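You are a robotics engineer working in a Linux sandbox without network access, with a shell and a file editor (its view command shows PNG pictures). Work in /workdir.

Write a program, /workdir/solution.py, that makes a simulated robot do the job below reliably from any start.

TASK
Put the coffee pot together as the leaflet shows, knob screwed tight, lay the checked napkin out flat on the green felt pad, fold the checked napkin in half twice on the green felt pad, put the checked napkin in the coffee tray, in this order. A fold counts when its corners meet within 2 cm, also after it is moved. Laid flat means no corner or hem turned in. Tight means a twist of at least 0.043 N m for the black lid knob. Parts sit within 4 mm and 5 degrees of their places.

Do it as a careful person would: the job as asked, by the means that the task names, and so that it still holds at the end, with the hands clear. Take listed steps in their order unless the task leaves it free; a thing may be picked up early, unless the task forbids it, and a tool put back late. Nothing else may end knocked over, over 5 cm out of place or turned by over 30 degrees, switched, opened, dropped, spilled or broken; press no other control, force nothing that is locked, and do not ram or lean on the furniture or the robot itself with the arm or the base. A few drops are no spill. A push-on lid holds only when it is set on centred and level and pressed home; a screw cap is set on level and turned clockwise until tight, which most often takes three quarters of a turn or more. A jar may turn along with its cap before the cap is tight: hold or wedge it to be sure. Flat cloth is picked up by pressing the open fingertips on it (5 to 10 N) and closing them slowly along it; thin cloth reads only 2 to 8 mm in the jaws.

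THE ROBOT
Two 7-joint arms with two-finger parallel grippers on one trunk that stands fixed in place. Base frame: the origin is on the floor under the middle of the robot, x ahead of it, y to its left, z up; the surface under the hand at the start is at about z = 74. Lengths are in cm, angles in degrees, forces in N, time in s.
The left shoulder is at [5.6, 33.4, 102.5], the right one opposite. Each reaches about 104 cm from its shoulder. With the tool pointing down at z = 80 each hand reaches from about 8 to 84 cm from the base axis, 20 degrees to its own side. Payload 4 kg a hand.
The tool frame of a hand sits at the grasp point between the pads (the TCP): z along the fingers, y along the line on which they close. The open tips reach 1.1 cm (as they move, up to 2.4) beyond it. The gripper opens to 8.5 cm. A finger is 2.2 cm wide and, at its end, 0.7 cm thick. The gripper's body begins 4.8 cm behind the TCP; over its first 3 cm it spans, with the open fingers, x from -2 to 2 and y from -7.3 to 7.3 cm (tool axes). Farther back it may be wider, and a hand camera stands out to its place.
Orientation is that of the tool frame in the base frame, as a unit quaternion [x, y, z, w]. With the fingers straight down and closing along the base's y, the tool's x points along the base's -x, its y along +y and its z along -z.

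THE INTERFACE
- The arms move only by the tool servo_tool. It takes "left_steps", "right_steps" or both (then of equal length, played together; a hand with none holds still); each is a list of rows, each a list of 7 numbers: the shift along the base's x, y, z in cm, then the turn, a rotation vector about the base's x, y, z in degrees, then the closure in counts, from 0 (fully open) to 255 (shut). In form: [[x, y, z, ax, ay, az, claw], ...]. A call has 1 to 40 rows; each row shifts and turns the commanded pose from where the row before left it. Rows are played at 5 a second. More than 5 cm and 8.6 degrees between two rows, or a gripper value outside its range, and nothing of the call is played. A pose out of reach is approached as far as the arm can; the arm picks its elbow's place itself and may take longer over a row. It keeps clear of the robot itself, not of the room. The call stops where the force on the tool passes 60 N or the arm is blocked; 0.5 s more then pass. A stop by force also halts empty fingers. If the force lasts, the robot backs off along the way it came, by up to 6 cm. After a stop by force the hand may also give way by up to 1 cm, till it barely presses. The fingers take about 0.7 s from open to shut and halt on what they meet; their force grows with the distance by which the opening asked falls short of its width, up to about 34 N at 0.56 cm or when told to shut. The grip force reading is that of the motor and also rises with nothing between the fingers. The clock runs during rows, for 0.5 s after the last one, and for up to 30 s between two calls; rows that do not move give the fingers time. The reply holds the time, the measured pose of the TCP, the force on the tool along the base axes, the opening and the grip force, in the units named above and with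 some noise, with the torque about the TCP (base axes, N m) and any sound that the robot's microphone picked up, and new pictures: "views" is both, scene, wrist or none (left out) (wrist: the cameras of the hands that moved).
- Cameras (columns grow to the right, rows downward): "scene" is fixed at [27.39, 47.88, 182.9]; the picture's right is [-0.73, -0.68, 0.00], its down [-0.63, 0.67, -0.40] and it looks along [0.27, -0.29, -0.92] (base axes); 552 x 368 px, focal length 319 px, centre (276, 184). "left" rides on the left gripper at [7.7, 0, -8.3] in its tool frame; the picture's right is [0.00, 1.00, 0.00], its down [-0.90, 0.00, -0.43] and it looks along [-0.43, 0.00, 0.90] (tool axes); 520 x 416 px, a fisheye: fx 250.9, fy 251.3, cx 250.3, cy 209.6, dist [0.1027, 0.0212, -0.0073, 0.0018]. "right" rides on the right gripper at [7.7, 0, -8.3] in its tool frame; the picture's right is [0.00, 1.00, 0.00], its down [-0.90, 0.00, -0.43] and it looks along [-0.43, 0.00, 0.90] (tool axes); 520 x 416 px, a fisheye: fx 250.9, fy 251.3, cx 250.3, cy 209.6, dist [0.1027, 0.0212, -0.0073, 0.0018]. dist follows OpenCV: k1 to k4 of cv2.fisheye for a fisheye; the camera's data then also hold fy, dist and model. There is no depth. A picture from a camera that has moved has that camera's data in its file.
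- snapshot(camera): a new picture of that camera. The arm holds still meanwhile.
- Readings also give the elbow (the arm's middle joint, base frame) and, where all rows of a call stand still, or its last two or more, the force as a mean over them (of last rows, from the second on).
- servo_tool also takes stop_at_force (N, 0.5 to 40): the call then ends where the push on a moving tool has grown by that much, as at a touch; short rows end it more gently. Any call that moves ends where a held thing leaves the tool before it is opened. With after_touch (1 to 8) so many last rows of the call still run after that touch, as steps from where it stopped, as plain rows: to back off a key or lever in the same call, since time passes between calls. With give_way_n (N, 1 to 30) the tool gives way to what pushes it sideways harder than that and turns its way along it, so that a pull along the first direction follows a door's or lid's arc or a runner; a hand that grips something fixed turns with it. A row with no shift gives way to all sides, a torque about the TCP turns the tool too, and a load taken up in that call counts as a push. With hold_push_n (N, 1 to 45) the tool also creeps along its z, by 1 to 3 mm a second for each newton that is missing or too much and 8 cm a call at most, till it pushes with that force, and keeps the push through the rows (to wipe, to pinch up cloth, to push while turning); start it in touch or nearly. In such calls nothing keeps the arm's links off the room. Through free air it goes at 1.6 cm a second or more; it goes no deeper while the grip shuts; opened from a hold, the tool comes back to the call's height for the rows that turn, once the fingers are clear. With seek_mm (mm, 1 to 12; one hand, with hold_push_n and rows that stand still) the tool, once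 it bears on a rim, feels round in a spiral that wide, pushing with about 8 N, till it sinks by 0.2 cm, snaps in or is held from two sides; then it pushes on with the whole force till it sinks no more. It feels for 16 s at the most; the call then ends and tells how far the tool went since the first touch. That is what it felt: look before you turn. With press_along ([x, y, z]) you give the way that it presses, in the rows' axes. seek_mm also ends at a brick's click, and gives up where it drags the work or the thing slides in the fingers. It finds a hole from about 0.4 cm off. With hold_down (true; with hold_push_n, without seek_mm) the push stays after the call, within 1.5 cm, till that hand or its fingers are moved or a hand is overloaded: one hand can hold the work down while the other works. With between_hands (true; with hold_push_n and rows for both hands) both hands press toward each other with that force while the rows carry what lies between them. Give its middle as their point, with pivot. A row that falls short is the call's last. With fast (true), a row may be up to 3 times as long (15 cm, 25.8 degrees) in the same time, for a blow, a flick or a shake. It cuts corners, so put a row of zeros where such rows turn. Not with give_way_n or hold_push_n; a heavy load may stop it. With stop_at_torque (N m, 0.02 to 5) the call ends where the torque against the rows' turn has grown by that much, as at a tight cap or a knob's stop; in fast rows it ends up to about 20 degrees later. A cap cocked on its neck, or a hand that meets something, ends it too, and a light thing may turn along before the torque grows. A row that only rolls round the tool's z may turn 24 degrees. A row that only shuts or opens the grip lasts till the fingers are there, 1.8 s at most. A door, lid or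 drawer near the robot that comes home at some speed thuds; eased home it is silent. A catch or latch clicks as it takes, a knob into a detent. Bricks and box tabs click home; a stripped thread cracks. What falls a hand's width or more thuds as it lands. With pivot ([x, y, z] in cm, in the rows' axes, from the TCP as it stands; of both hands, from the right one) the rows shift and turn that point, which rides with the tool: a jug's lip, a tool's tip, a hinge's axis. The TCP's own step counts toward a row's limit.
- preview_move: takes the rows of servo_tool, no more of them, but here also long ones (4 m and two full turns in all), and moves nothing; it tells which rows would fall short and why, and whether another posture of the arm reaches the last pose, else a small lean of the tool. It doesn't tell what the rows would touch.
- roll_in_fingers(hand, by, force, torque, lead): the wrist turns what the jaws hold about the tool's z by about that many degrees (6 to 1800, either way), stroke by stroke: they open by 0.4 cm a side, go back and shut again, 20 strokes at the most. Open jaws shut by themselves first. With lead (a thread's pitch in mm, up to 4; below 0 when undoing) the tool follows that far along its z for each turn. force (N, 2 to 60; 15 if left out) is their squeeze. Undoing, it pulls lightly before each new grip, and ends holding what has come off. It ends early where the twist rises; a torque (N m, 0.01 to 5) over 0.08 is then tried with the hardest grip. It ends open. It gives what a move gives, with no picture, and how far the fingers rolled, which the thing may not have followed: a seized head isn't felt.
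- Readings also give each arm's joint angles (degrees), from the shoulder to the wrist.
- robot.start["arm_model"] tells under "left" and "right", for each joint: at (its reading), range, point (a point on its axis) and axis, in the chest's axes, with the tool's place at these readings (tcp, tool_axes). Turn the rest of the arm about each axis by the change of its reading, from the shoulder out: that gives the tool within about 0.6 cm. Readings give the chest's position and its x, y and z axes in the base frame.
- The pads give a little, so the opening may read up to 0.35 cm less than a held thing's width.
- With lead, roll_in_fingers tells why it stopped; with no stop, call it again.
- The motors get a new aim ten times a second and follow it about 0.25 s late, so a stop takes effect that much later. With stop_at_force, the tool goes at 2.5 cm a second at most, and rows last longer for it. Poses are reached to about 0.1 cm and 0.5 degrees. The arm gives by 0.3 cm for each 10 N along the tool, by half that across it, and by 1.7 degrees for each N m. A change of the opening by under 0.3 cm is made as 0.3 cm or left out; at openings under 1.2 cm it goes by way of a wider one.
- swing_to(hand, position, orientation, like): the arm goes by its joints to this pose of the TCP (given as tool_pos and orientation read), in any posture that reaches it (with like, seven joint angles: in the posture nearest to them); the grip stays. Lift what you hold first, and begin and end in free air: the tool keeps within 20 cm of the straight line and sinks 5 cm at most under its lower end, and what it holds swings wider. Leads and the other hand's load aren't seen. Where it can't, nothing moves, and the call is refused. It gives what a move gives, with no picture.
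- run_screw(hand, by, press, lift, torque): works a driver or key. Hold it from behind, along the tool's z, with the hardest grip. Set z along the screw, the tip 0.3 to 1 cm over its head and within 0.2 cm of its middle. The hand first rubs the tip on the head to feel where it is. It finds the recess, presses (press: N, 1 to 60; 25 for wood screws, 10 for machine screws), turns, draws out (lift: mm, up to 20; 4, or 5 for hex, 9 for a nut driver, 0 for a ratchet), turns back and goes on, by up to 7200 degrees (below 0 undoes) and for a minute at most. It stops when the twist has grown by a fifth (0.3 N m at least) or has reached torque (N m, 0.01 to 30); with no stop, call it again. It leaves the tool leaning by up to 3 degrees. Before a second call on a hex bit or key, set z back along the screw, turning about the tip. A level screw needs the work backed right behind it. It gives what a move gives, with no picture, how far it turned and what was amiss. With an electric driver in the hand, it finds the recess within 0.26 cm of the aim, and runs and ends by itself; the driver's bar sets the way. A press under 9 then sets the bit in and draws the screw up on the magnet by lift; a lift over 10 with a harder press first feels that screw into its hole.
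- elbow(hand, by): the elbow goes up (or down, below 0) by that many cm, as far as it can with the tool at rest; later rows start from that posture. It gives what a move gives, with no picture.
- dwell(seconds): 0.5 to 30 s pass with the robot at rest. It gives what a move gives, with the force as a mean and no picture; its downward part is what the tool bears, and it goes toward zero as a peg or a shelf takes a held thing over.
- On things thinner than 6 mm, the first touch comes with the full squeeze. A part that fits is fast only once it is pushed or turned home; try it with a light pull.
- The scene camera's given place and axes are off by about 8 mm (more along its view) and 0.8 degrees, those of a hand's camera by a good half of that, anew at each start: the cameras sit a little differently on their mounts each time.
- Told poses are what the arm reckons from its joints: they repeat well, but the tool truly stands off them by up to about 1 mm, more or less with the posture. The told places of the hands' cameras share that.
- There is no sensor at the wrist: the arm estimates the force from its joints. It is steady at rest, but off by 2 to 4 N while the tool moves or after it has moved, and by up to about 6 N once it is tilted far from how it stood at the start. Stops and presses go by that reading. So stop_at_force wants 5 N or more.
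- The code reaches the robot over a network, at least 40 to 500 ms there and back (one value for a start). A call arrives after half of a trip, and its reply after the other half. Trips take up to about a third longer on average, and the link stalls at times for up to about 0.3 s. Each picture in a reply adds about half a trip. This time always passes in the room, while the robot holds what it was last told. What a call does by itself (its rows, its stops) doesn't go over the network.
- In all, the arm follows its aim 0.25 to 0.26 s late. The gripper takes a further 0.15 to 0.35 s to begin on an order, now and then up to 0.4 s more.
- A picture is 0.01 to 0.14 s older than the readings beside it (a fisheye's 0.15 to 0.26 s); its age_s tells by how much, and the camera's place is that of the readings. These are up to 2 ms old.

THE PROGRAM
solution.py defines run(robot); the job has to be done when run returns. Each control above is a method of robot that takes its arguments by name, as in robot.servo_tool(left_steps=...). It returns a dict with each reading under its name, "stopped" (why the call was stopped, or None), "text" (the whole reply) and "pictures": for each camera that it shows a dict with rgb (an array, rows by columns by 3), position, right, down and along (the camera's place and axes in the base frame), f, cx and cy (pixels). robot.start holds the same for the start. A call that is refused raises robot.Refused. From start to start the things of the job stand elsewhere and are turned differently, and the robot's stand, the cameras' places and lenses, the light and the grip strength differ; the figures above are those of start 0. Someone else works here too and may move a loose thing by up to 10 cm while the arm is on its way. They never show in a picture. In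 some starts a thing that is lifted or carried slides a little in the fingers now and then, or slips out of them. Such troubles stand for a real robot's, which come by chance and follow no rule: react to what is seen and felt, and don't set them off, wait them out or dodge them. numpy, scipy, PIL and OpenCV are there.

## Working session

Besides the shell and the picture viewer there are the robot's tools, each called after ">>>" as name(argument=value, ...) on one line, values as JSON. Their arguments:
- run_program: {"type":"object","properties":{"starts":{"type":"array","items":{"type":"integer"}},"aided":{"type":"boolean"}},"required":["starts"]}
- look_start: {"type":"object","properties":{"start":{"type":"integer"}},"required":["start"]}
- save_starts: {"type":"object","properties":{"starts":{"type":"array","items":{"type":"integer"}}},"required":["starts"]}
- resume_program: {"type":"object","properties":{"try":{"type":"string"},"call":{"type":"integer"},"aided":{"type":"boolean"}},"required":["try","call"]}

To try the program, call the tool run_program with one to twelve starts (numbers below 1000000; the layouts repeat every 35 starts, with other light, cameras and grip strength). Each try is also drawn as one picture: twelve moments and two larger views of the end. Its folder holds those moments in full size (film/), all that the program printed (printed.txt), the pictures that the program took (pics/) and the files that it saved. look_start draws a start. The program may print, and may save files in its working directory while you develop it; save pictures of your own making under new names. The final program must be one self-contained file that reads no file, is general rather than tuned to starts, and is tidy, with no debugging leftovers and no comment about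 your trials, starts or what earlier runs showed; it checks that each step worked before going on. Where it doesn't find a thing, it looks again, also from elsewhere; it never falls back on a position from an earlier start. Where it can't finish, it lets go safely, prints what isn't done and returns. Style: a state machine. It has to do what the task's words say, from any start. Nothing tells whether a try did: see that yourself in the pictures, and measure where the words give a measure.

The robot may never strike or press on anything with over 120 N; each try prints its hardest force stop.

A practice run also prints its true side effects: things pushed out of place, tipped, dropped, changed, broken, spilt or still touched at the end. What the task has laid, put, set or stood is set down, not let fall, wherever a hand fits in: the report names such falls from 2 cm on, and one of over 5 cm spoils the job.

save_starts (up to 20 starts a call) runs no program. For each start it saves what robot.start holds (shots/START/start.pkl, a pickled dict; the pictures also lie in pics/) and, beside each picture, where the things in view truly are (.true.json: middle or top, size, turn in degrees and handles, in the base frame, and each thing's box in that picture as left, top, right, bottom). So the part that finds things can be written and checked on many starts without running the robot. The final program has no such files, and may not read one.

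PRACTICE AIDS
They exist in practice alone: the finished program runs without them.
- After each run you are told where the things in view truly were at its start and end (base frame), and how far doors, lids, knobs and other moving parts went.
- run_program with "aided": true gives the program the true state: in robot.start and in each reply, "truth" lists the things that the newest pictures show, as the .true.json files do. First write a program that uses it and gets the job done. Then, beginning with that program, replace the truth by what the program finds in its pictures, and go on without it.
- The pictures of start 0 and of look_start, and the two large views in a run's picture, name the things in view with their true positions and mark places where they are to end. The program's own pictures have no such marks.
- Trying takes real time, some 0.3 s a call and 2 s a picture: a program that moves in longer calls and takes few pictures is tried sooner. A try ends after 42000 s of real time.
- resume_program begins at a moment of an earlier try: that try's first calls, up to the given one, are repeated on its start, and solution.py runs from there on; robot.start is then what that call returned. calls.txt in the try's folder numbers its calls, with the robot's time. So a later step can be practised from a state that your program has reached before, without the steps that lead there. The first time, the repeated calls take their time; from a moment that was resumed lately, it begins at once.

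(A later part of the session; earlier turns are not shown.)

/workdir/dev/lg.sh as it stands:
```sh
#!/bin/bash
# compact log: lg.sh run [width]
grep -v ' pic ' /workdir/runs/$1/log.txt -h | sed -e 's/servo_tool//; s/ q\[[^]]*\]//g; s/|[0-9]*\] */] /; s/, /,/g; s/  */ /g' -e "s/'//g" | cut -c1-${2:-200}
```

```bash
cd /workdir; wc -l src/*.py; cat src/o_fold.py
```

```text
   70 src/a_geom.py
  149 src/b_view.py
  253 src/c_arm.py
   95 src/d_table.py
  130 src/e_parts.py
  146 src/f_cloth.py
  440 src/m_job.py
  287 src/n_cloth.py
  260 src/o_fold.py
   61 src/y_run.py
   74 src/z_dev.py
 1965 total


NEAR, FAR = [3, 0], [2, 1]  # the left and right corners of a Quadrangle's ends
JAWS_OUT = 1.2  # from the table's edge to the middle of the jaws
CREEP = (0.2, 0.6)  # by which the upper layers of each fold push on as they settle


def side_goal(arm, tips, lean, flip, gap=SHUT, toe=0.0):
    """The goal with the fingertips there, pointing inward from the arm's own side.

    flip rolls the jaws away from the robot, and toe turns the fingers away from it.
    """
    axes = turn(UP * arm.side * toe) @ attitude(arm.side * flip, (0, -arm.side * lean))
    return Goal(tips - tip_length(gap) * axes[:, 2], axes, gap)


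def carried(points, marks, moved):
    """Where two points go when the two marks that they belong to are moved."""
    return Rectangle(moved, bearing(moved[0] - moved[1]) - bearing(marks[0] - marks[1]), None).place(points - marks)


class EdgeWork(ClothWork):
    """Slides the napkin's near end just over the table's edge, where the jaws can take its corners by their faces.

    The napkin has been folded so many times. Its end overhangs by so much, and the fingertips reach in by bite.
    """

    patience = 16
    folds, bite = 0, 2.3

    def __init__(self, rig):
        super().__init__(rig)
        self.hands = rig.arms
        self.cloth = self.shape = self.ends = None
        self.turned = self.folds == 0

    @property
    def length(self):
        return SIDE / 2 if self.folds == 2 else SIDE

    @property
    def overhang(self):
        """More layers need more of it, and droop less. After a miss it is varied."""
        return (1.1, 1.7, 2.2)[self.folds] + (0, 0.35, -0.35)[self.visits["recover"] % 3]

    @property
    def piece(self):
        """The Rectangle that stands on the near corners."""
        left, right = self.ends
        yaw = float(wrap(bearing(left - right) - 90))
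        return Rectangle((left + right + self.length * heading(yaw)) / 2, yaw, np.array([self.length, norm(left - right)]))

    def measure(self):
        self.cloth = self.look_at_cloth()
        self.shape = self.cloth.quadrangle()
        self.ends = self.shape.corners[NEAR]

    def check_size(self, folds, lengthwise):
        report("FOLD%d" % folds, self.shape)
        wanted = SIDE / np.array([(1, 1), (1, 2) if lengthwise else (2, 1), (2, 2)][folds])
        if np.abs(self.shape.hems - np.tile(wanted, 2)).max() > 1.5 or self.shape.waviness > 2:
            raise Spoilt("the napkin does not lie as it should after %d folds" % folds)

    def follow(self, views, end, expected, reach):
        """Where the two corners of one end have got to since the piece was measured, by the pattern near them."""
        corners = self.shape.corners[end]
        marks = Rectangle(corners, self.shape.yaw, None).place(np.array([(8, 4), (-4, 4), (-4, -4), (8, -4)])[end])
        moved = [find_again(self.cloth.view, view, at(mark, PAD_TOP + 0.12 * 2 ** self.folds), guess, reach)[0]
                 for view, mark, guess in zip(views, marks, carried(marks, corners, expected))]
        return carried(corners, marks, np.array(moved))

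    def slide(self, *poses):
        """Moves the piece through the poses: whole by two hands, folded by the spread fingers of one."""
        if self.folds:
            self.shove(poses, {self.rig.right: [0.5, 0]}, 8.4, -90 * (self.folds == 1))
        else:
            self.shove(poses, {arm: [-8, 10 * arm.side] for arm in self.rig.arms})
        self.room.napkin = np.array(poses[-1][:2])

    def at_edge(self, *stations):
        """Paths that take the lower fingertips through the stations.

        A station is: out from the table's edge, in from the cloth's side, height, gap and toe.
        """
        def goal(arm, side, out, inside, height, gap, toe):
            lower = side_goal(arm, at(self.pad.place([TABLE_EDGE - out, side - arm.side * inside]), TABLE + height), 55, 0, gap, toe)
            return lower._replace(pos=lower.pos + arm.side * gap / 2 * lower.axes[:, 1])

        sides = dict(zip(self.rig.arms, (self.ends - self.pad.centre) @ self.pad.axes[1]))
        return {arm: [goal(arm, sides[arm], *station) for station in stations] for arm in self.hands}

    # The states.

    def begin(self):
        return self.assess

    def assess(self):
        self.measure()
        if self.turned and self.pad.beyond(self.ends).max() > 0:
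            return self.draw_back
        self.check_size(self.folds, self.turned)
        return self.slide_to_edge if self.turned else self.quarter_turn

    def draw_back(self):
        self.slide(*([*self.shape.centre + ahead * self.pad.axes[0], self.shape.yaw] for ahead in (0, 7)))
        return self.assess

    def quarter_turn(self):
        """Turns the piece clockwise, which brings its loose corners to the near right."""
        middle = self.pad.place([-1, -2])
        self.slide([*self.shape.centre, self.shape.yaw + 90], [*middle, 80], [*middle, -2])
        self.turned = True
        return self.assess

    def slide_to_edge(self):
        centre = self.pad.place([TABLE_EDGE - self.overhang + self.length / 2, (-2.6, -7, -5)[self.folds]])
        ready = Rectangle(centre, self.pad.yaw, self.piece.size)
        for _ in range(3):
            self.slide(*([*piece.centre, piece.yaw] for piece in (self.piece, ready)))
            views = [self.view_napkin()] * 2
            far = self.follow(views, FAR, ready.corners[FAR], 5)
            self.ends = self.follow(views, NEAR, carried(self.shape.corners[NEAR], self.shape.corners[FAR], far), 1.7)
            note("astray", self.ends - ready.corners[NEAR], self.ends, NAP())
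            if (np.abs(self.ends - ready.corners[NEAR]) < [0.6 if self.folds else 0.3, 1.5]).all():
                return self.grip_end
        return self.assess

    def grip_end(self):
        """The lower fingers come up the table's face under the drooping corners, and stroke them outward."""
        rig, droop = self.rig, self.overhang + 0.5
        for arm, (goal,) in self.at_edge((-2, -8, 21, 7.5, 4)).items():
            rig.swing(arm, goal)
        rig.go(self.at_edge((0, -1.8, 3, 7.5, 4)))
        rig.go(self.at_edge((1.9, -1.8, 1, 7.5, 8), (1.7, -1.8, -droop, 7.5, 10), (JAWS_OUT, 3.6, -2.5 - droop, 7.5, 10)), step=1.2, rest=1)
        both(rig, "in", self.hands)
        rig.go(self.at_edge((JAWS_OUT, self.bite + 0.4, -1.6, 6, 6), (JAWS_OUT, self.bite, 0, 2.2, 2)), step=0.3, rest=2)
        both(rig, "up", self.hands)
        for arm, path in reversed(self.at_edge((JAWS_OUT, self.bite, 0, SHUT, 2)).items()):
            rig.go({arm: path}, step=0.6, rest=4)
        both(rig, "shut", self.hands)
        self.check_hold(self.hands)
        return self.carry


class Folding(EdgeWork):
    """Halves the napkin by turning its near end over onto its far end."""

    def __init__(self, rig, folds):
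        self.folds = folds
        super().__init__(rig)

    def over_piece(self, far, *stations, inside=EdgeWork.bite, gap=SHUT):
        """Paths that take the near corners through the stations (back from the far corners, height, flip, most lean).

        Where the two ends differ in width, the loose corners of a folded piece, on the right, are the ones to meet.
        """
        left, right = far
        half = self.piece.size[1] / 2
        end = Rectangle(right + half * unit(left - right) if self.folds else (left + right) / 2, bearing(left - right) - 90, None)
        spare = dict(zip(self.hands, TABLE_EDGE - JAWS_OUT - (self.ends - self.pad.centre) @ self.pad.axes[0] + CREEP[self.folds]))

        def goal(arm, back, height, flip, most):
            tips = at(end.place([-back - spare[arm], arm.side * (half - inside)]), PAD_TOP + height)
            options = []
            for lean, short in sorted(itertools.product(range(most, -15, -5), range(0, 60, 10)), key=lambda way: way[1] - way[0]):
                wide = side_goal(arm, tips + [0, arm.side * (inside + 0.5), 0], lean, flip - short)
                options.append((min(self.ease(arm, wide), 90 - arm.posture(wide)[6]), lean, flip - short))
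                if options[-1][0] > 0.2:
                    break
            return side_goal(arm, tips, *max(options)[1:], gap)

        return {arm: [goal(arm, *station) for station in stations] for arm in self.hands}

    # The states.

    def carry(self):
        """Lifting draws the far end nearer; from the top of the arc the cameras see where it has come to rest."""
        rig = self.rig
        far = self.ends + (self.overhang - TABLE_EDGE - 1.5) * self.pad.axes[0]
        self.bear(self.over_piece(far, (22, 5, 20, 60), (21.5, 17, 70, 75), (17, 14, 95, 75), (13, 12, 130, 65)), step=1.5, rest=2)
        far = self.follow([rig.picture(arm) for arm in rig.arms], FAR, far, 2.6)
        note("TRIAL top", np.array(far), NAP())
        self.room.napkin = np.mean(far, 0) - SIDE / 4 * self.pad.axes[0]
        self.bear(self.over_piece(far, (6, 7, 160, 55), (2.3, 3.5, 175, 50), (0, 1.0, 179, 50)), step=1.0, rest=1)
        both(rig, "down", self.hands)
        self.release(self.hands)
        both(rig, "out", self.hands)
        rig.move(self.over_piece(far, (12, 22, 100, 45), inside=-4, gap=2.8))
        for arm in rig.arms:
            rig.swing(arm, self.rest_goal(arm))
        return self.check

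    def check(self):
        self.measure()
        self.check_size(self.folds + 1, False)


class Stowing(EdgeWork):
    """Holds the napkin's four corners together and tows it by them: over the table, over the rim and into the tray."""

    folds, bite = 2, 2.8

    def __init__(self, rig):
        super().__init__(rig)
        self.arm = rig.right
        self.hands = [self.arm]

    def towing_goal(self, tips, way, most):
        """The goal for towing that way. The jaws lean ahead as far as they can, lest the held corners hang back over the rest."""
        yaw = min(way + 140, bearing(self.arm.outward(tips)) + 160)
        options = []
        for ahead, aside in sorted(itertools.product(range(most, -30, -5), range(0, 45, 5)), key=lambda lean: abs(lean[1] - 20) / 4 - lean[0]):
            goal = fingertips_at(tips, attitude(yaw, ahead * heading(yaw + 90) - aside * heading(yaw)), SHUT)
            options.append((self.ease(self.arm, goal), goal))
            if options[-1][0] > 0.3:
                break
        return max(options, key=lambda option: option[0])[1]

    def tow_path(self, onward):
        """Goals that swing the napkin round and draw its middle along a curve to the tray's, heading onward there."""
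        tray, start = self.room.tray, self.piece.centre
        controls = np.array([start, start + 10 * heading(-50), tray.centre - 22 * heading(onward), tray.centre])
        shares = np.linspace(0, 1, 200)[:, None]
        curve = np.array([1, 3, 3, 1]) * shares ** np.arange(4) * (1 - shares) ** np.arange(3, -1, -1) @ controls
        middles, ways = np.r_[[start] * 3, curve[19::15]], np.r_[-110, -85, -60, bearing(np.diff(curve, axis=0))[18::15]]
        path = []
        for count, (middle, way) in enumerate(zip(middles, ways)):
            tips = middle + np.interp(count, [10, 15], [9, 5.5]) * heading(way)
            height = np.interp(tray.beyond(tips), [4, 12], [5.5, 2.5])
            path.append(self.towing_goal(at(tips, TABLE + height), way, max(50 - 5 * count, 20)))
        return path + [self.towing_goal(at(tips + 1.5 * heading(onward), TRAY_FLOOR + 1), onward, 20)]

    # The states.

    def begin(self):
        return self.assess if self.sight_tray(self.room.tray.centre + self.search_shift("begin")) else self.begin

    def carry(self):
        arm, onward = self.arm, wrap(self.room.tray.yaw, 90) + 40
        self.turned = False
        *path, low = self.tow_path(onward)
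        self.bear({arm: path}, step=1.5, rest=2)
        self.check_hold([arm])
        watch(self.rig, "towed")
        self.bear({arm: [low]}, step=0.8)
        watch(self.rig, "low")
        outward = unit(heading(onward) + heading(yaw_and_lean(arm.axes)[0] - 90))
        sweep = [(0, 0.3)] * 4 + [(2.5, 0.3), (4, 3), (3, 9)]
        self.bear({arm: [arm.within_reach(Goal(arm.pos + at(ahead * outward, up), arm.axes, 2.0)) for ahead, up in sweep]}, step=0.8)
        return self.check

    def check(self):
        view = self.view_tray(self.room.tray.centre)
        self.room.tray = tray = find_tray(view, self.room.tray.centre, self.pad, least=0.9) or self.room.tray
        cloth = Cloth(view, tray.centre, self.room)
        likeness = max(find_again(self.cloth.view, view, at(self.shape.centre, TRAY_FLOOR + 0.5), cloth.centre, 2.5, turned, 6)[1]
                       for turned in range(120, 240, 2))
        c = NAP(); note("TRAY", likeness, norm(c[:, None] - c).max(), c, cloth.area, tray.beyond(cloth.outline).max(), (cloth.centre - tray.centre) @ tray.axes.T, Rectangle.around(cloth.outline))
        if tray.beyond(cloth.centre) > -6.5 or cloth.area > 1.25 * (SIDE / 2) ** 2 or likeness < 0.7:
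            raise Spoilt("the napkin does not lie folded in the tray")
```

```bash
cd /workdir; cat dev/x2.py; cat dev/res.sh; cat dev/l2.sh; cat dev/mk.sh; cat dev/x_cloth.py; ls
```

```text
def run(robot):
    rig=restored(robot); F=Folding(rig,0); F.ends=np.array([[34.83,18.23],[34.99,-13.05]])
    far = F.ends + (F.overhang - TABLE_EDGE - 1.5) * F.pad.axes[0]
    for k,st in enumerate(ARC):
        if st is None:
            c=NAP(); far=np.array([[c[2,0],18.6],[c[3,0],-12.3]]); continue
        F.bear(F.over_piece(far,st),step=1.5,rest=1)
        rig.tag='trial'; rig.picture(rig.right); c=NAP(); note('TRIAL',st,c[:2].mean(0)[::2],c[2:,0])
    F.release(F.hands); shot(rig,rig.right,'out')
ARC=[(22, 5, 20, 60), (21.5, 17, 70, 75), (17, 14, 95, 75), (13, 12, 130, 65),None,(9.5,9.5,145,60),(6, 7, 160, 55), (2.3, 3.5, 175, 50), (0, 1.0, 179, 50)]
#!/bin/bash
# res.sh RUN file... : dev build for resume_program from RUN
r=$1; shift
{ echo; echo -n "KEPT="; grep -h KEEP /workdir/runs/$r/log.txt | tail -1 | sed 's/.*KEEP //'; cat <<'P'
def restored(robot):
    rig=Rig(robot); K=KEPT
    rig.room.pad,rig.room.tray=(Rectangle(np.array(K[k][0]),K[k][1],np.array(K[k][2])) for k in('pad','tray'))
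    for a,m in zip(rig.arms,K['mounts']): a.mount=np.array(m)
    rig.room.posts={k:[(np.array(p[0]),p[1],p[2]) for p in v] for k,v in K['posts'].items()}
    rig.room.napkin=rig.room.pad.place([-5,-4]); keep(rig); return rig
P
} > /tmp/kept.py; /workdir/dev/mk.sh /tmp/kept.py "$@"
#!/bin/bash
cd /workdir; date; r=$(ls runs | tail -1); dev/lg.sh $r 230 | grep -E '\] (TRIAL|drift|astray|FOLD|TRAY|tray|pinched|PRINT)|STOP|Error'; grep -o 'E-[0-9]*' runs/$r/log.txt | sort | tail -1; cd dev; python3 t_c.py ${r%%_*}
#!/bin/bash
# usage: mk.sh [experiment files]  -> dev build of solution.py
cd /workdir; cat $(ls src/[a-y]_*.py) "$@" src/z_dev.py > solution.py; cat $(ls src/[a-y]_*.py) > dev/lib.py; python3 -m py_compile solution.py && wc -l solution.py

PICS=1
def fake_pot(rig):
    t=TRUTH['blue enamel pot']; c=np.array(t['centre'][:2])
    rig.room.posts['pot']=[(c,5.5,86.),(c,4.6,94),(c,1.5,97)]+[(c+o*heading(t['yaw']),1.5,86.) for o in(-8.7,-6.5,6.5,8.7)]
def assemble(self):
    fake_pot(self.rig); keep(self.rig); return self.spread
Job.assemble=assemble; Job.patience=1; Spreading.patience=18; EdgeWork.patience=9
__pycache__
dev
pics
runs
shots
solution.py
src
start0
```

View /workdir/dev/o.png

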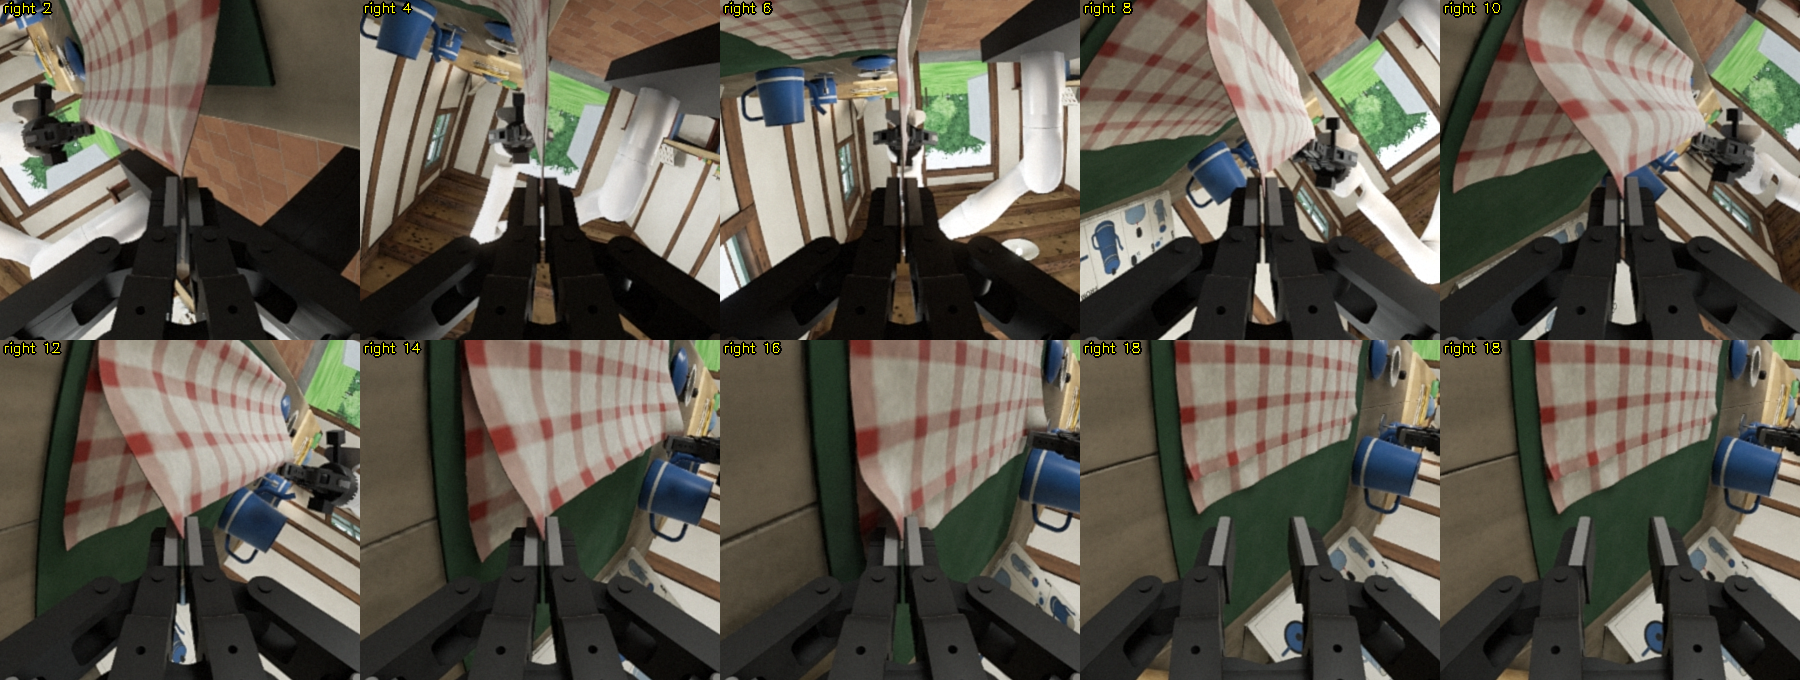

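```bash
cd /workdir; cat src/a_geom.py src/b_view.py src/c_arm.py
```

```text
"""Puts the coffee pot together, then spreads, folds and stows the checked napkin.

Lengths are in cm, angles in degrees, forces in N, all in the robot's base frame.
The file runs from the ground up: geometry, cameras, arms, perception, and last the
state machine that does the job.
"""
import contextlib
import itertools
from collections import Counter, namedtuple

import cv2
import numpy as np
from scipy import ndimage
from scipy.optimize import least_squares
from scipy.spatial.transform import Rotation

TABLE = 74.0
PAD_TOP = TABLE + 0.4
TABLE_EDGE = -22.0  # from the middle of the pad
UP = np.array([0.0, 0.0, 1.0])


# ---------------------------------------------------------------- geometry

def norm(v):
    return np.linalg.norm(v, axis=-1)


def unit(v):
    v = np.asarray(v, float)
    return v / (norm(v)[..., None] + 1e-12)


def heading(angle):
    """Unit vector(s) in the plane."""
    return np.stack([np.cos(np.radians(angle)), np.sin(np.radians(angle))], -1)


def bearing(v):
    v = np.asarray(v, float)
    return np.degrees(np.arctan2(v[..., 1], v[..., 0]))


def wrap(angle, period=360.0):
    return (angle + period / 2) % period - period / 2


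def at(xy, z):
    """The point(s) over xy at height z."""
    xy = np.asarray(xy, float)[..., :2]
    return np.concatenate([xy, np.broadcast_to(z, xy.shape[:-1])[..., None]], -1)


def turn(rotvec):
    return Rotation.from_rotvec(rotvec, degrees=True).as_matrix()


def rotvec_of(matrix):
    return Rotation.from_matrix(matrix).as_rotvec(degrees=True)


def attitude(yaw, lean=(0.0, 0.0)):
    """Tool axes with the camera toward yaw and the fingers swung from straight down by lean."""
    return turn([lean[1], -lean[0], 0.0]) @ turn(UP * yaw) @ np.diag([1.0, -1.0, -1.0])


def yaw_and_lean(axes):
    """Inverse of attitude."""
    lean = unit(axes[:2, 2]) * np.degrees(np.arccos(np.clip(-axes[2, 2], -1, 1)))
    return float(bearing(turn([-lean[1], lean[0], 0.0]) @ axes[:, 0])), lean


# ---------------------------------------------------------------- the hand and its camera

OPEN, SHUT = 8.53, 0.0
CAMERA_AT = np.array([7.7, 0.0, -8.3])

Goal = namedtuple("Goal", "pos axes gap", defaults=(None, None, None))


def tip_length(gap):
    """How far the fingertips reach beyond the TCP: they swing on links of 5.7 cm."""
    return 2.4 - 5.715 + np.sqrt(5.715 ** 2 - (gap / 2 - 0.62) ** 2)


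def box_points(xs, ys, zs, count=3):
    return np.array(list(itertools.product(*(np.linspace(*span, count) for span in (xs, ys, zs)))))


def gripper_solids(gap, count=3):
    """Convex pieces of the gripper as points in the tool frame: body, fingertips, fingers and links."""
    half, tip = gap / 2, tip_length(gap)
    solids = [box_points((-3.2, 3.2), (-4.0, 4.0), (-12.0, -7.0), count)]
    for side in ([1, 1, 1], [1, -1, 1]):
        knuckle = box_points((-1.5, 1.5), (half, half + 3.0), (tip - 5.8, tip - 4.2), count)
        solids += [side * box_points((-1.1, 1.1), (half, half + 0.8), (tip - 4.0, tip), count),
                   side * np.r_[box_points((-1.1, 1.1), (half, half + 1.4), (tip - 2.5, tip - 1.5), count), knuckle],
                   side * np.r_[box_points((-2.0, 2.0), (0.6, 6.8), (-9.5, -8.0), count), knuckle]]
    return solids


class View:
    """A picture from a hand's fisheye camera, with the correction of that camera's mount."""

    def __init__(self, picture, arm):
        self.rgb = np.ascontiguousarray(picture["rgb"], np.uint8)
        self.focal = np.array([picture["f"], picture["fy"]])
        self.middle = np.array([picture["cx"], picture["cy"]]) - 0.5
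        self.lens = np.r_[np.array(picture["dist"])[::-1], 1.0]
        u, _, v = np.linalg.svd(np.c_[picture["right"], picture["down"], picture["along"]])
        self.told = np.array(picture["position"], float), u @ v
        self.tool = Goal(arm.pos, arm.axes, arm.gap)
        self.remount(arm.mount)
        self.mask_hand(4 if arm.mount.any() else 20)

    def remount(self, mount):
        """mount: shift (cm) and turn (degrees) of the camera from its told place, in its own axes."""
        origin, axes = self.told
        self.origin, self.axes = origin + axes @ mount[:3], axes @ turn(mount[3:])

    def mask_hand(self, margin):
        """Marks the pixels that show the room and not the camera's own gripper."""
        self.free = np.zeros(self.rgb.shape[:2], np.uint8)
        cv2.circle(self.free, tuple(map(int, self.middle)), int(1.17 * self.focal[0]), 1, -1)
        for solid in gripper_solids(self.tool.gap, 4):
            hull = cv2.convexHull(self.project(self.tool.pos + solid @ self.tool.axes.T).astype(np.int32))
            cv2.fillConvexPoly(self.free, hull, 0)
            cv2.polylines(self.free, [hull], True, 0, 2 * margin)

    def project(self, points):
        local = (np.asarray(points, float) - self.origin) @ self.axes
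        off_axis = norm(local[..., :2]) + 1e-9
        angle = np.minimum(np.arctan2(off_axis, local[..., 2]), 1.5)
        radius = angle * np.polyval(self.lens, angle ** 2)
        return local[..., :2] * (radius / off_axis)[..., None] * self.focal + self.middle

    def rays(self, pixels):
        flat = (np.asarray(pixels, float) - self.middle) / self.focal
        angles = np.linspace(0, 1.5, 1500)
        angle = np.interp(norm(flat), angles * np.polyval(self.lens, angles ** 2), angles)
        return np.concatenate([unit(flat) * np.sin(angle)[..., None], np.cos(angle)[..., None]], -1) @ self.axes.T

    def on_plane(self, pixels, z):
        rays = self.rays(pixels)
        return self.origin + rays * ((z - self.origin[2]) / rays[..., 2])[..., None]

    def colours(self, points):
        """The colours at a two-dimensional array of points, and which of them are in sight."""
        pixels = self.project(points).astype(np.float32)
        rgb = cv2.remap(self.rgb.astype(np.float32), pixels, None, cv2.INTER_LINEAR, borderMode=cv2.BORDER_REPLICATE)
        return rgb, cv2.remap(self.free, pixels, None, cv2.INTER_NEAREST) > 0


class Chart:
    """A square raster over the table: rows run along x, columns along y."""

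    def __init__(self, centre, half, cell):
        self.cell = cell
        self.corner = np.asarray(centre, float)[:2] - half
        self.xy = self.place(np.moveaxis(np.indices((int(2 * half / cell) + 1,) * 2), 0, -1))

    def place(self, index):
        return self.corner + np.asarray(index) * self.cell

    def read(self, layer, xy):
        """A layer's values at the given places; zero beyond the chart."""
        index = (np.asarray(xy)[..., :2] - self.corner) / self.cell
        values = ndimage.map_coordinates(np.asarray(layer, np.float32), index.reshape(-1, 2).T, order=1)
        return values.reshape(index.shape[:-1])

    def blur(self, layer, sigma):
        return cv2.GaussianBlur(np.asarray(layer, np.float32), (0, 0), sigma / self.cell)

    def depth(self, mask):
        """How far inside the mask each cell lies."""
        return self.cell * cv2.distanceTransform(mask.astype(np.uint8), cv2.DIST_L2, 5)

    def peak(self, layer):
        index = np.unravel_index(np.argmax(layer), layer.shape)
        return self.place(index), float(layer[index])


def lightness(rgb):
    return np.log(rgb.mean(-1) + 15)


def blueness(rgb):
    return (rgb[..., 2] - rgb[..., 0]) / (rgb[..., 2] + rgb[..., 0] + 30)


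def greenness(rgb):
    return (rgb[..., 1] - np.maximum(rgb[..., 0], rgb[..., 2] * 0.9)) / (rgb[..., 1] + 20)


def redness(rgb):
    return (rgb[..., 0] + rgb[..., 2] - 2 * rgb[..., 1]) / (rgb.sum(-1) + 45)


def yellowness(rgb):
    return (rgb[..., 1] - rgb[..., 2]) / (rgb[..., 1] + rgb[..., 2] + 30)


def largest(mask):
    labels, count = ndimage.label(mask)
    return labels == 1 + np.argmax(np.bincount(labels.ravel(), minlength=2)[1:]) if count else mask


def falling_edges(view, points, outward, reach, feature, least):
    """Pixels where the feature drops most along short lines through the points, and which lines have one."""
    offsets = np.linspace(-reach, reach, 41)
    rgb, seen = view.colours(points[:, None] + offsets[:, None] * outward[:, None])
    pixel = norm(points.mean(0) - view.origin) / view.focal[0]
    sigma = max(0.8 * pixel / (offsets[1] - offsets[0]), 0.7)
    drop = -2.5 * sigma * ndimage.gaussian_filter1d(feature(rgb), sigma, axis=1, order=1, mode="nearest")
    best = np.argmax(drop[:, 1:-1], 1) + 1
    before, top, after = (drop[np.arange(len(best)), best + k] for k in (-1, 0, 1))
    fine = best + np.clip(0.5 * (after - before) / np.maximum(2 * top - before - after, 1e-9), -1, 1)
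    found = seen.all(1) & (top > least) & (top >= before) & (top >= after)
    return view.project(points + np.interp(fine, range(41), offsets)[:, None] * outward), found


# ---------------------------------------------------------------- arms

WRIST_AND_CAMERA = np.concatenate([box_points((5.0, 10.3), (-2.5, 2.5), (-13.0, -7.0)),
                                   box_points((4.0, 8.0), (-4.5, 4.5), (-22.0, -15.0))]
                                  + [at(4.6 * heading(np.arange(0, 360, 45)), z) for z in range(-35, -10, 4)])


class Trouble(Exception):
    """A step did not go as planned."""


class Spoilt(Exception):
    """The napkin is in disorder, and has to be laid out anew."""


def counts(gap):
    return float(np.clip(255 * (1 - gap / OPEN), 0, 255))


class Arm:
    """One arm's latest readings, and what it can reach."""

    def __init__(self, name, start):
        self.name = name
        self.side = 1 if name == "left" else -1
        model = start["arm_model"][name]
        joints = np.array(model["point"], float)
        self.shoulder = np.array(start["chest position"]) + at(joints[0], joints[1][2])
        self.upper, self.fore = norm(joints[3] - joints[1]), norm(joints[5] - joints[3])
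        self.hand = norm(np.array(model["tcp"]) - joints[5])
        self.mount = np.zeros(6)
        self.read(start)
        self.asked_gap = self.gap if start[name + "_grip_force"] < 5 else SHUT

    def read(self, reply):
        self.pos = np.array(reply[self.name + "_tool_pos"], float)
        self.axes = Rotation.from_quat(reply[self.name + "_orientation"]).as_matrix()
        self.force = np.array(reply[self.name + "_contact_force"], float)
        self.torque = np.array(reply[self.name + "_torque"], float)
        self.gap = reply[self.name + "_finger_gap"]
        self.joints = np.array(reply[self.name + "_joint angles"], float)

    @property
    def goal(self):
        return Goal(self.pos, self.axes, self.asked_gap)

    @property
    def fingertips(self):
        return self.pos + tip_length(self.gap) * self.axes[:, 2]

    def outward(self, point):
        return unit(np.asarray(point)[:2] - self.shoulder[:2])

    def unwound(self, yaw, pos, lean=(0.0, 0.0)):
        """The same yaw, within the half turn that the wrist has on either side."""
        axes = attitude(0.0, lean)
        elbow, wrist = self.forearm(Goal(at(pos, pos[2] if len(pos) > 2 else TABLE), axes))
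        middle = -bearing((wrist - elbow) @ axes)
        return middle + wrap(yaw - middle)

    def forearm(self, goal):
        """Where elbow and wrist are at the goal, with the elbow up."""
        wrist = goal.pos - self.hand * goal.axes[:, 2]
        span = wrist - self.shoulder
        along = (norm(span) ** 2 + self.upper ** 2 - self.fore ** 2) / (2 * norm(span))
        lift = np.cross(unit(span), unit(np.cross(UP, span)))
        return self.shoulder + along * unit(span) + np.sqrt(max(self.upper ** 2 - along ** 2, 0)) * lift, wrist

    def posture(self, goal):
        """The joint angles at the goal, with the elbow up."""
        elbow, wrist = self.forearm(goal)
        upper, fore, tool = unit(elbow - self.shoulder), unit(wrist - elbow), goal.axes[:, 2]
        out = at(self.outward(wrist), 0)
        left = np.cross(UP, out)
        pitches = [bearing([link[2], link @ out]) % 360 for link in (upper, fore)]
        twists = -self.side * np.array([bearing(out), -bearing([tool @ np.cross(left, fore), tool @ left]), bearing(fore @ goal.axes)])
        return [twists[0], wrap(pitches[0]), 0, wrap(pitches[1] - pitches[0]), twists[1], np.degrees(np.arccos(tool @ fore)), twists[2]]

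    def slack(self, goal):
        """Margin to the arm's nearest limit; 3 degrees count as 1 cm."""
        elbow, wrist = self.forearm(goal)
        span = wrist - self.shoulder
        forearm = unit(wrist - elbow) @ goal.axes
        bend, roll = np.degrees(np.arccos(np.clip(forearm[2], -1, 1))), abs(bearing(forearm))
        return min(self.upper + self.fore - 0.5 - norm(span), norm(span) - 25, norm(span[:2]) - 18,
                   (113 - bend) / 3, (bend - 12) / 3, (165 - roll) / 3)

    def outline(self, goal, load=None):
        """Points on forearm and hand at the goal, and on the load, which is given in the tool frame."""
        local = np.concatenate(gripper_solids(goal.gap) + [WRIST_AND_CAMERA] + ([] if load is None else [load]))
        forearm = np.linspace(*self.forearm(goal), 7)[:, None] + 4.5 * np.r_[np.eye(3), -np.eye(3)]
        return np.r_[goal.pos + local @ goal.axes.T, forearm.reshape(-1, 3)]

    def within_reach(self, goal):
        """The goal, drawn in toward the shoulder if the arm is too short for it."""
        span = goal.pos - self.hand * goal.axes[:, 2] - self.shoulder
        level = np.sqrt(max((self.upper + self.fore - 1.0) ** 2 - span[2] ** 2, 0))
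        return goal._replace(pos=goal.pos - at(unit(span[:2]), 0) * max(norm(span[:2]) - level, 0))


def goals_between(arm, start, goal, count):
    """Even steps from one full goal to another, turning the way that the wrist allows."""
    ends = []
    for end in (start, goal):
        yaw, lean = yaw_and_lean(end.axes)
        ends.append(np.r_[end.pos, arm.unwound(yaw, end.pos, lean), lean, end.gap])
    return [Goal(step[:3], attitude(step[3], step[4:6]), step[6]) for step in np.linspace(*ends, count + 1)]


def rows_between(arm, start, goal, count):
    return [[*map(float, then.pos - now.pos), *map(float, rotvec_of(then.axes @ now.axes.T)), counts(then.gap)]
            for now, then in itertools.pairwise(goals_between(arm, start, goal, count))]


def room_between(goals):
    """The room between the two arms at {arm: goal}, beyond what the robot keeps between its links."""
    if len(goals) < 2:
        return np.inf
    hands = [arm.outline(goal)[::2] for arm, goal in goals.items()]
    links = [np.concatenate([np.linspace(*ends, 12) for ends in itertools.pairwise(
        [arm.shoulder, *arm.forearm(goal), goal.pos - 14 * goal.axes[:, 2]])]) for arm, goal in goals.items()]
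    return min(norm(hands[0][:, None] - hands[1]).min() - 2.3, norm(links[0][:, None] - links[1]).min() - 15)


class Room:
    """Where things were last seen. The hands must keep clear of posts (upright cylinders), the leaflet and the tray's walls."""

    def __init__(self):
        self.pad = self.tray = self.napkin = None
        self.posts = {}

    def ground(self, xy):
        return PAD_TOP if self.pad.beyond(xy) < 0 else TRAY_FLOOR if self.tray.beyond(xy) < 0 else TABLE

    def clearance(self, points, ignore=()):
        least = 10.0
        for name, posts in self.posts.items():
            for xy, radius, top in () if name in ignore else posts:
                aside, above = norm(points[:, :2] - xy[:2]) - radius, points[:, 2] - top
                least = min(least, np.maximum(aside, above).min())
        if self.pad is not None:
            x, y, z = (points - at(self.pad.centre, TABLE)).T
            least = min(least, np.max([25 + 0.35 * z - x, np.abs(y - 18) - 30, z - 27], 0).min())
        if self.tray is not None and "tray" not in ignore:
            least = min(least, np.maximum(np.abs(self.tray.beyond(points) + 0.3) - 0.3, points[:, 2] - TRAY_RIM).min())
        return least


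class Rig:
    """The robot's controls, in terms of goals in the base frame."""

    def __init__(self, robot):
        self.robot = robot
        self.room = Room()
        self.left, self.right = self.arms = Arm("left", robot.start), Arm("right", robot.start)

    def other(self, arm):
        return self.right if arm is self.left else self.left

    def call(self, control, **arguments):
        reply = getattr(self.robot, control)(**arguments)
        for arm in self.arms:
            arm.read(reply)
        return reply

    def play(self, rows, **options):
        """Plays {arm: rows}; returns why the robot stopped early, or None."""
        for first in range(0, len(next(iter(rows.values()))), 40):
            batch = {arm: own[first:first + 40] for arm, own in rows.items()}
            reply = self.call("servo_tool", **{arm.name + "_steps": own for arm, own in batch.items()}, **options)
            for arm, own in batch.items():
                arm.asked_gap = OPEN * (1 - own[-1][6] / 255)
            if reply["stopped"]:
                return reply["stopped"]
        return None

    def move(self, paths, step=4.5, rest=0, **options):
        """Leads each arm of {arm: goals} through its goals, in step; what a goal leaves out stays."""
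        now = {arm: arm.goal for arm in paths}
        rows = {arm: [] for arm in paths}
        for goals in zip(*paths.values()):
            then = {arm: Goal(*(old if new is None else new for old, new in zip(now[arm], goal)))
                    for arm, goal in zip(paths, goals)}
            trial = np.concatenate([rows_between(arm, now[arm], then[arm], 4) for arm in paths])
            count = int(4 * max(norm(trial[:, :3]).max() / step, norm(trial[:, 3:6]).max() / min(3 * step, 8))) + 1
            for arm in paths:
                rows[arm] += rows_between(arm, now[arm], then[arm], count)
            now = then
        for arm in paths:
            rows[arm] += [[0.0] * 6 + [counts(now[arm].gap)]] * rest
        stopped = self.play(rows, **options)
        if not stopped and any(norm(arm.pos - now[arm].pos) > 1.0 for arm in paths):
            return "the move fell short"
        return stopped

    def go(self, paths, **options):
        """A move that has to arrive."""
        stopped = self.move(paths, **options)
        if stopped:
            raise Trouble(stopped)

    def settle(self, arm, goal, step=1.0):
        """Ends exactly at the goal: after a push, the first move is off by what the arm gave."""
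        for _ in range(3):
            self.move({arm: [goal]}, step=step, rest=1)
            if norm(arm.pos - goal.pos) < 0.12:
                break

    def route(self, arm, goal, load=None, ignore=()):
        """Goals that lead up, across and down to the goal, as low as what stands between allows."""
        def margin(here):
            return min(self.room.clearance(arm.outline(here, load), ignore), arm.slack(here) + 2, 2.0)

        def worst(start, end):
            return min(map(margin, goals_between(arm, start, end, 5 + int(norm(end.pos - start.pos) / 3))))

        start = arm.goal
        if margin(goal) > 0.3 and arm.slack(goal) > -0.6:
            for height in min(start.pos[2], goal.pos[2]) + np.arange(0, 40, 3.0):
                first, second = (arm.within_reach(end._replace(pos=at(end.pos, max(end.pos[2], height))))
                                 for end in (start, goal))
                if (worst(first, second) > max(min(margin(start), margin(goal)) - 0.3, 0.3)
                        and worst(start, first) > min(margin(start) - 0.3, 0.5) and worst(second, goal) > 0.3):
                    return [first, second, goal]
        raise Trouble("no clear way for the %s hand" % arm.name)

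    def travel(self, arm, goal, load=None, ignore=(), step=4.5):
        self.go({arm: self.route(arm, goal, load, ignore)}, step=step, rest=2)

    def look(self, arm, goal):
        self.travel(arm, arm.within_reach(goal))
        return self.picture(arm)

    def grip(self, arm, gap):
        return self.play({arm: [[0.0] * 6 + [counts(gap)]]})

    def swing(self, arm, goal):
        """Goes by the joints to the goal, with the elbow up."""
        self.call("swing_to", hand=arm.name, position=[float(c) for c in goal.pos],
                  orientation=[float(c) for c in Rotation.from_matrix(goal.axes).as_quat()],
                  like=[float(angle) for angle in arm.posture(goal)])

    def picture(self, arm):
        return View(self.robot.snapshot(camera=arm.name)["pictures"][arm.name], arm)


def viewpoint(target, distance, yaw=0.0, lean=None):
    """A goal that shows the target in the middle of the part of the picture that the fingers leave free."""
    axes = attitude(yaw, 14 * heading(yaw) if lean is None else lean)
    sight = np.array([-np.sin(np.radians(14)), 0.0, np.cos(np.radians(14))])
    return Goal(target - axes @ (CAMERA_AT + distance * sight), axes, OPEN)
```

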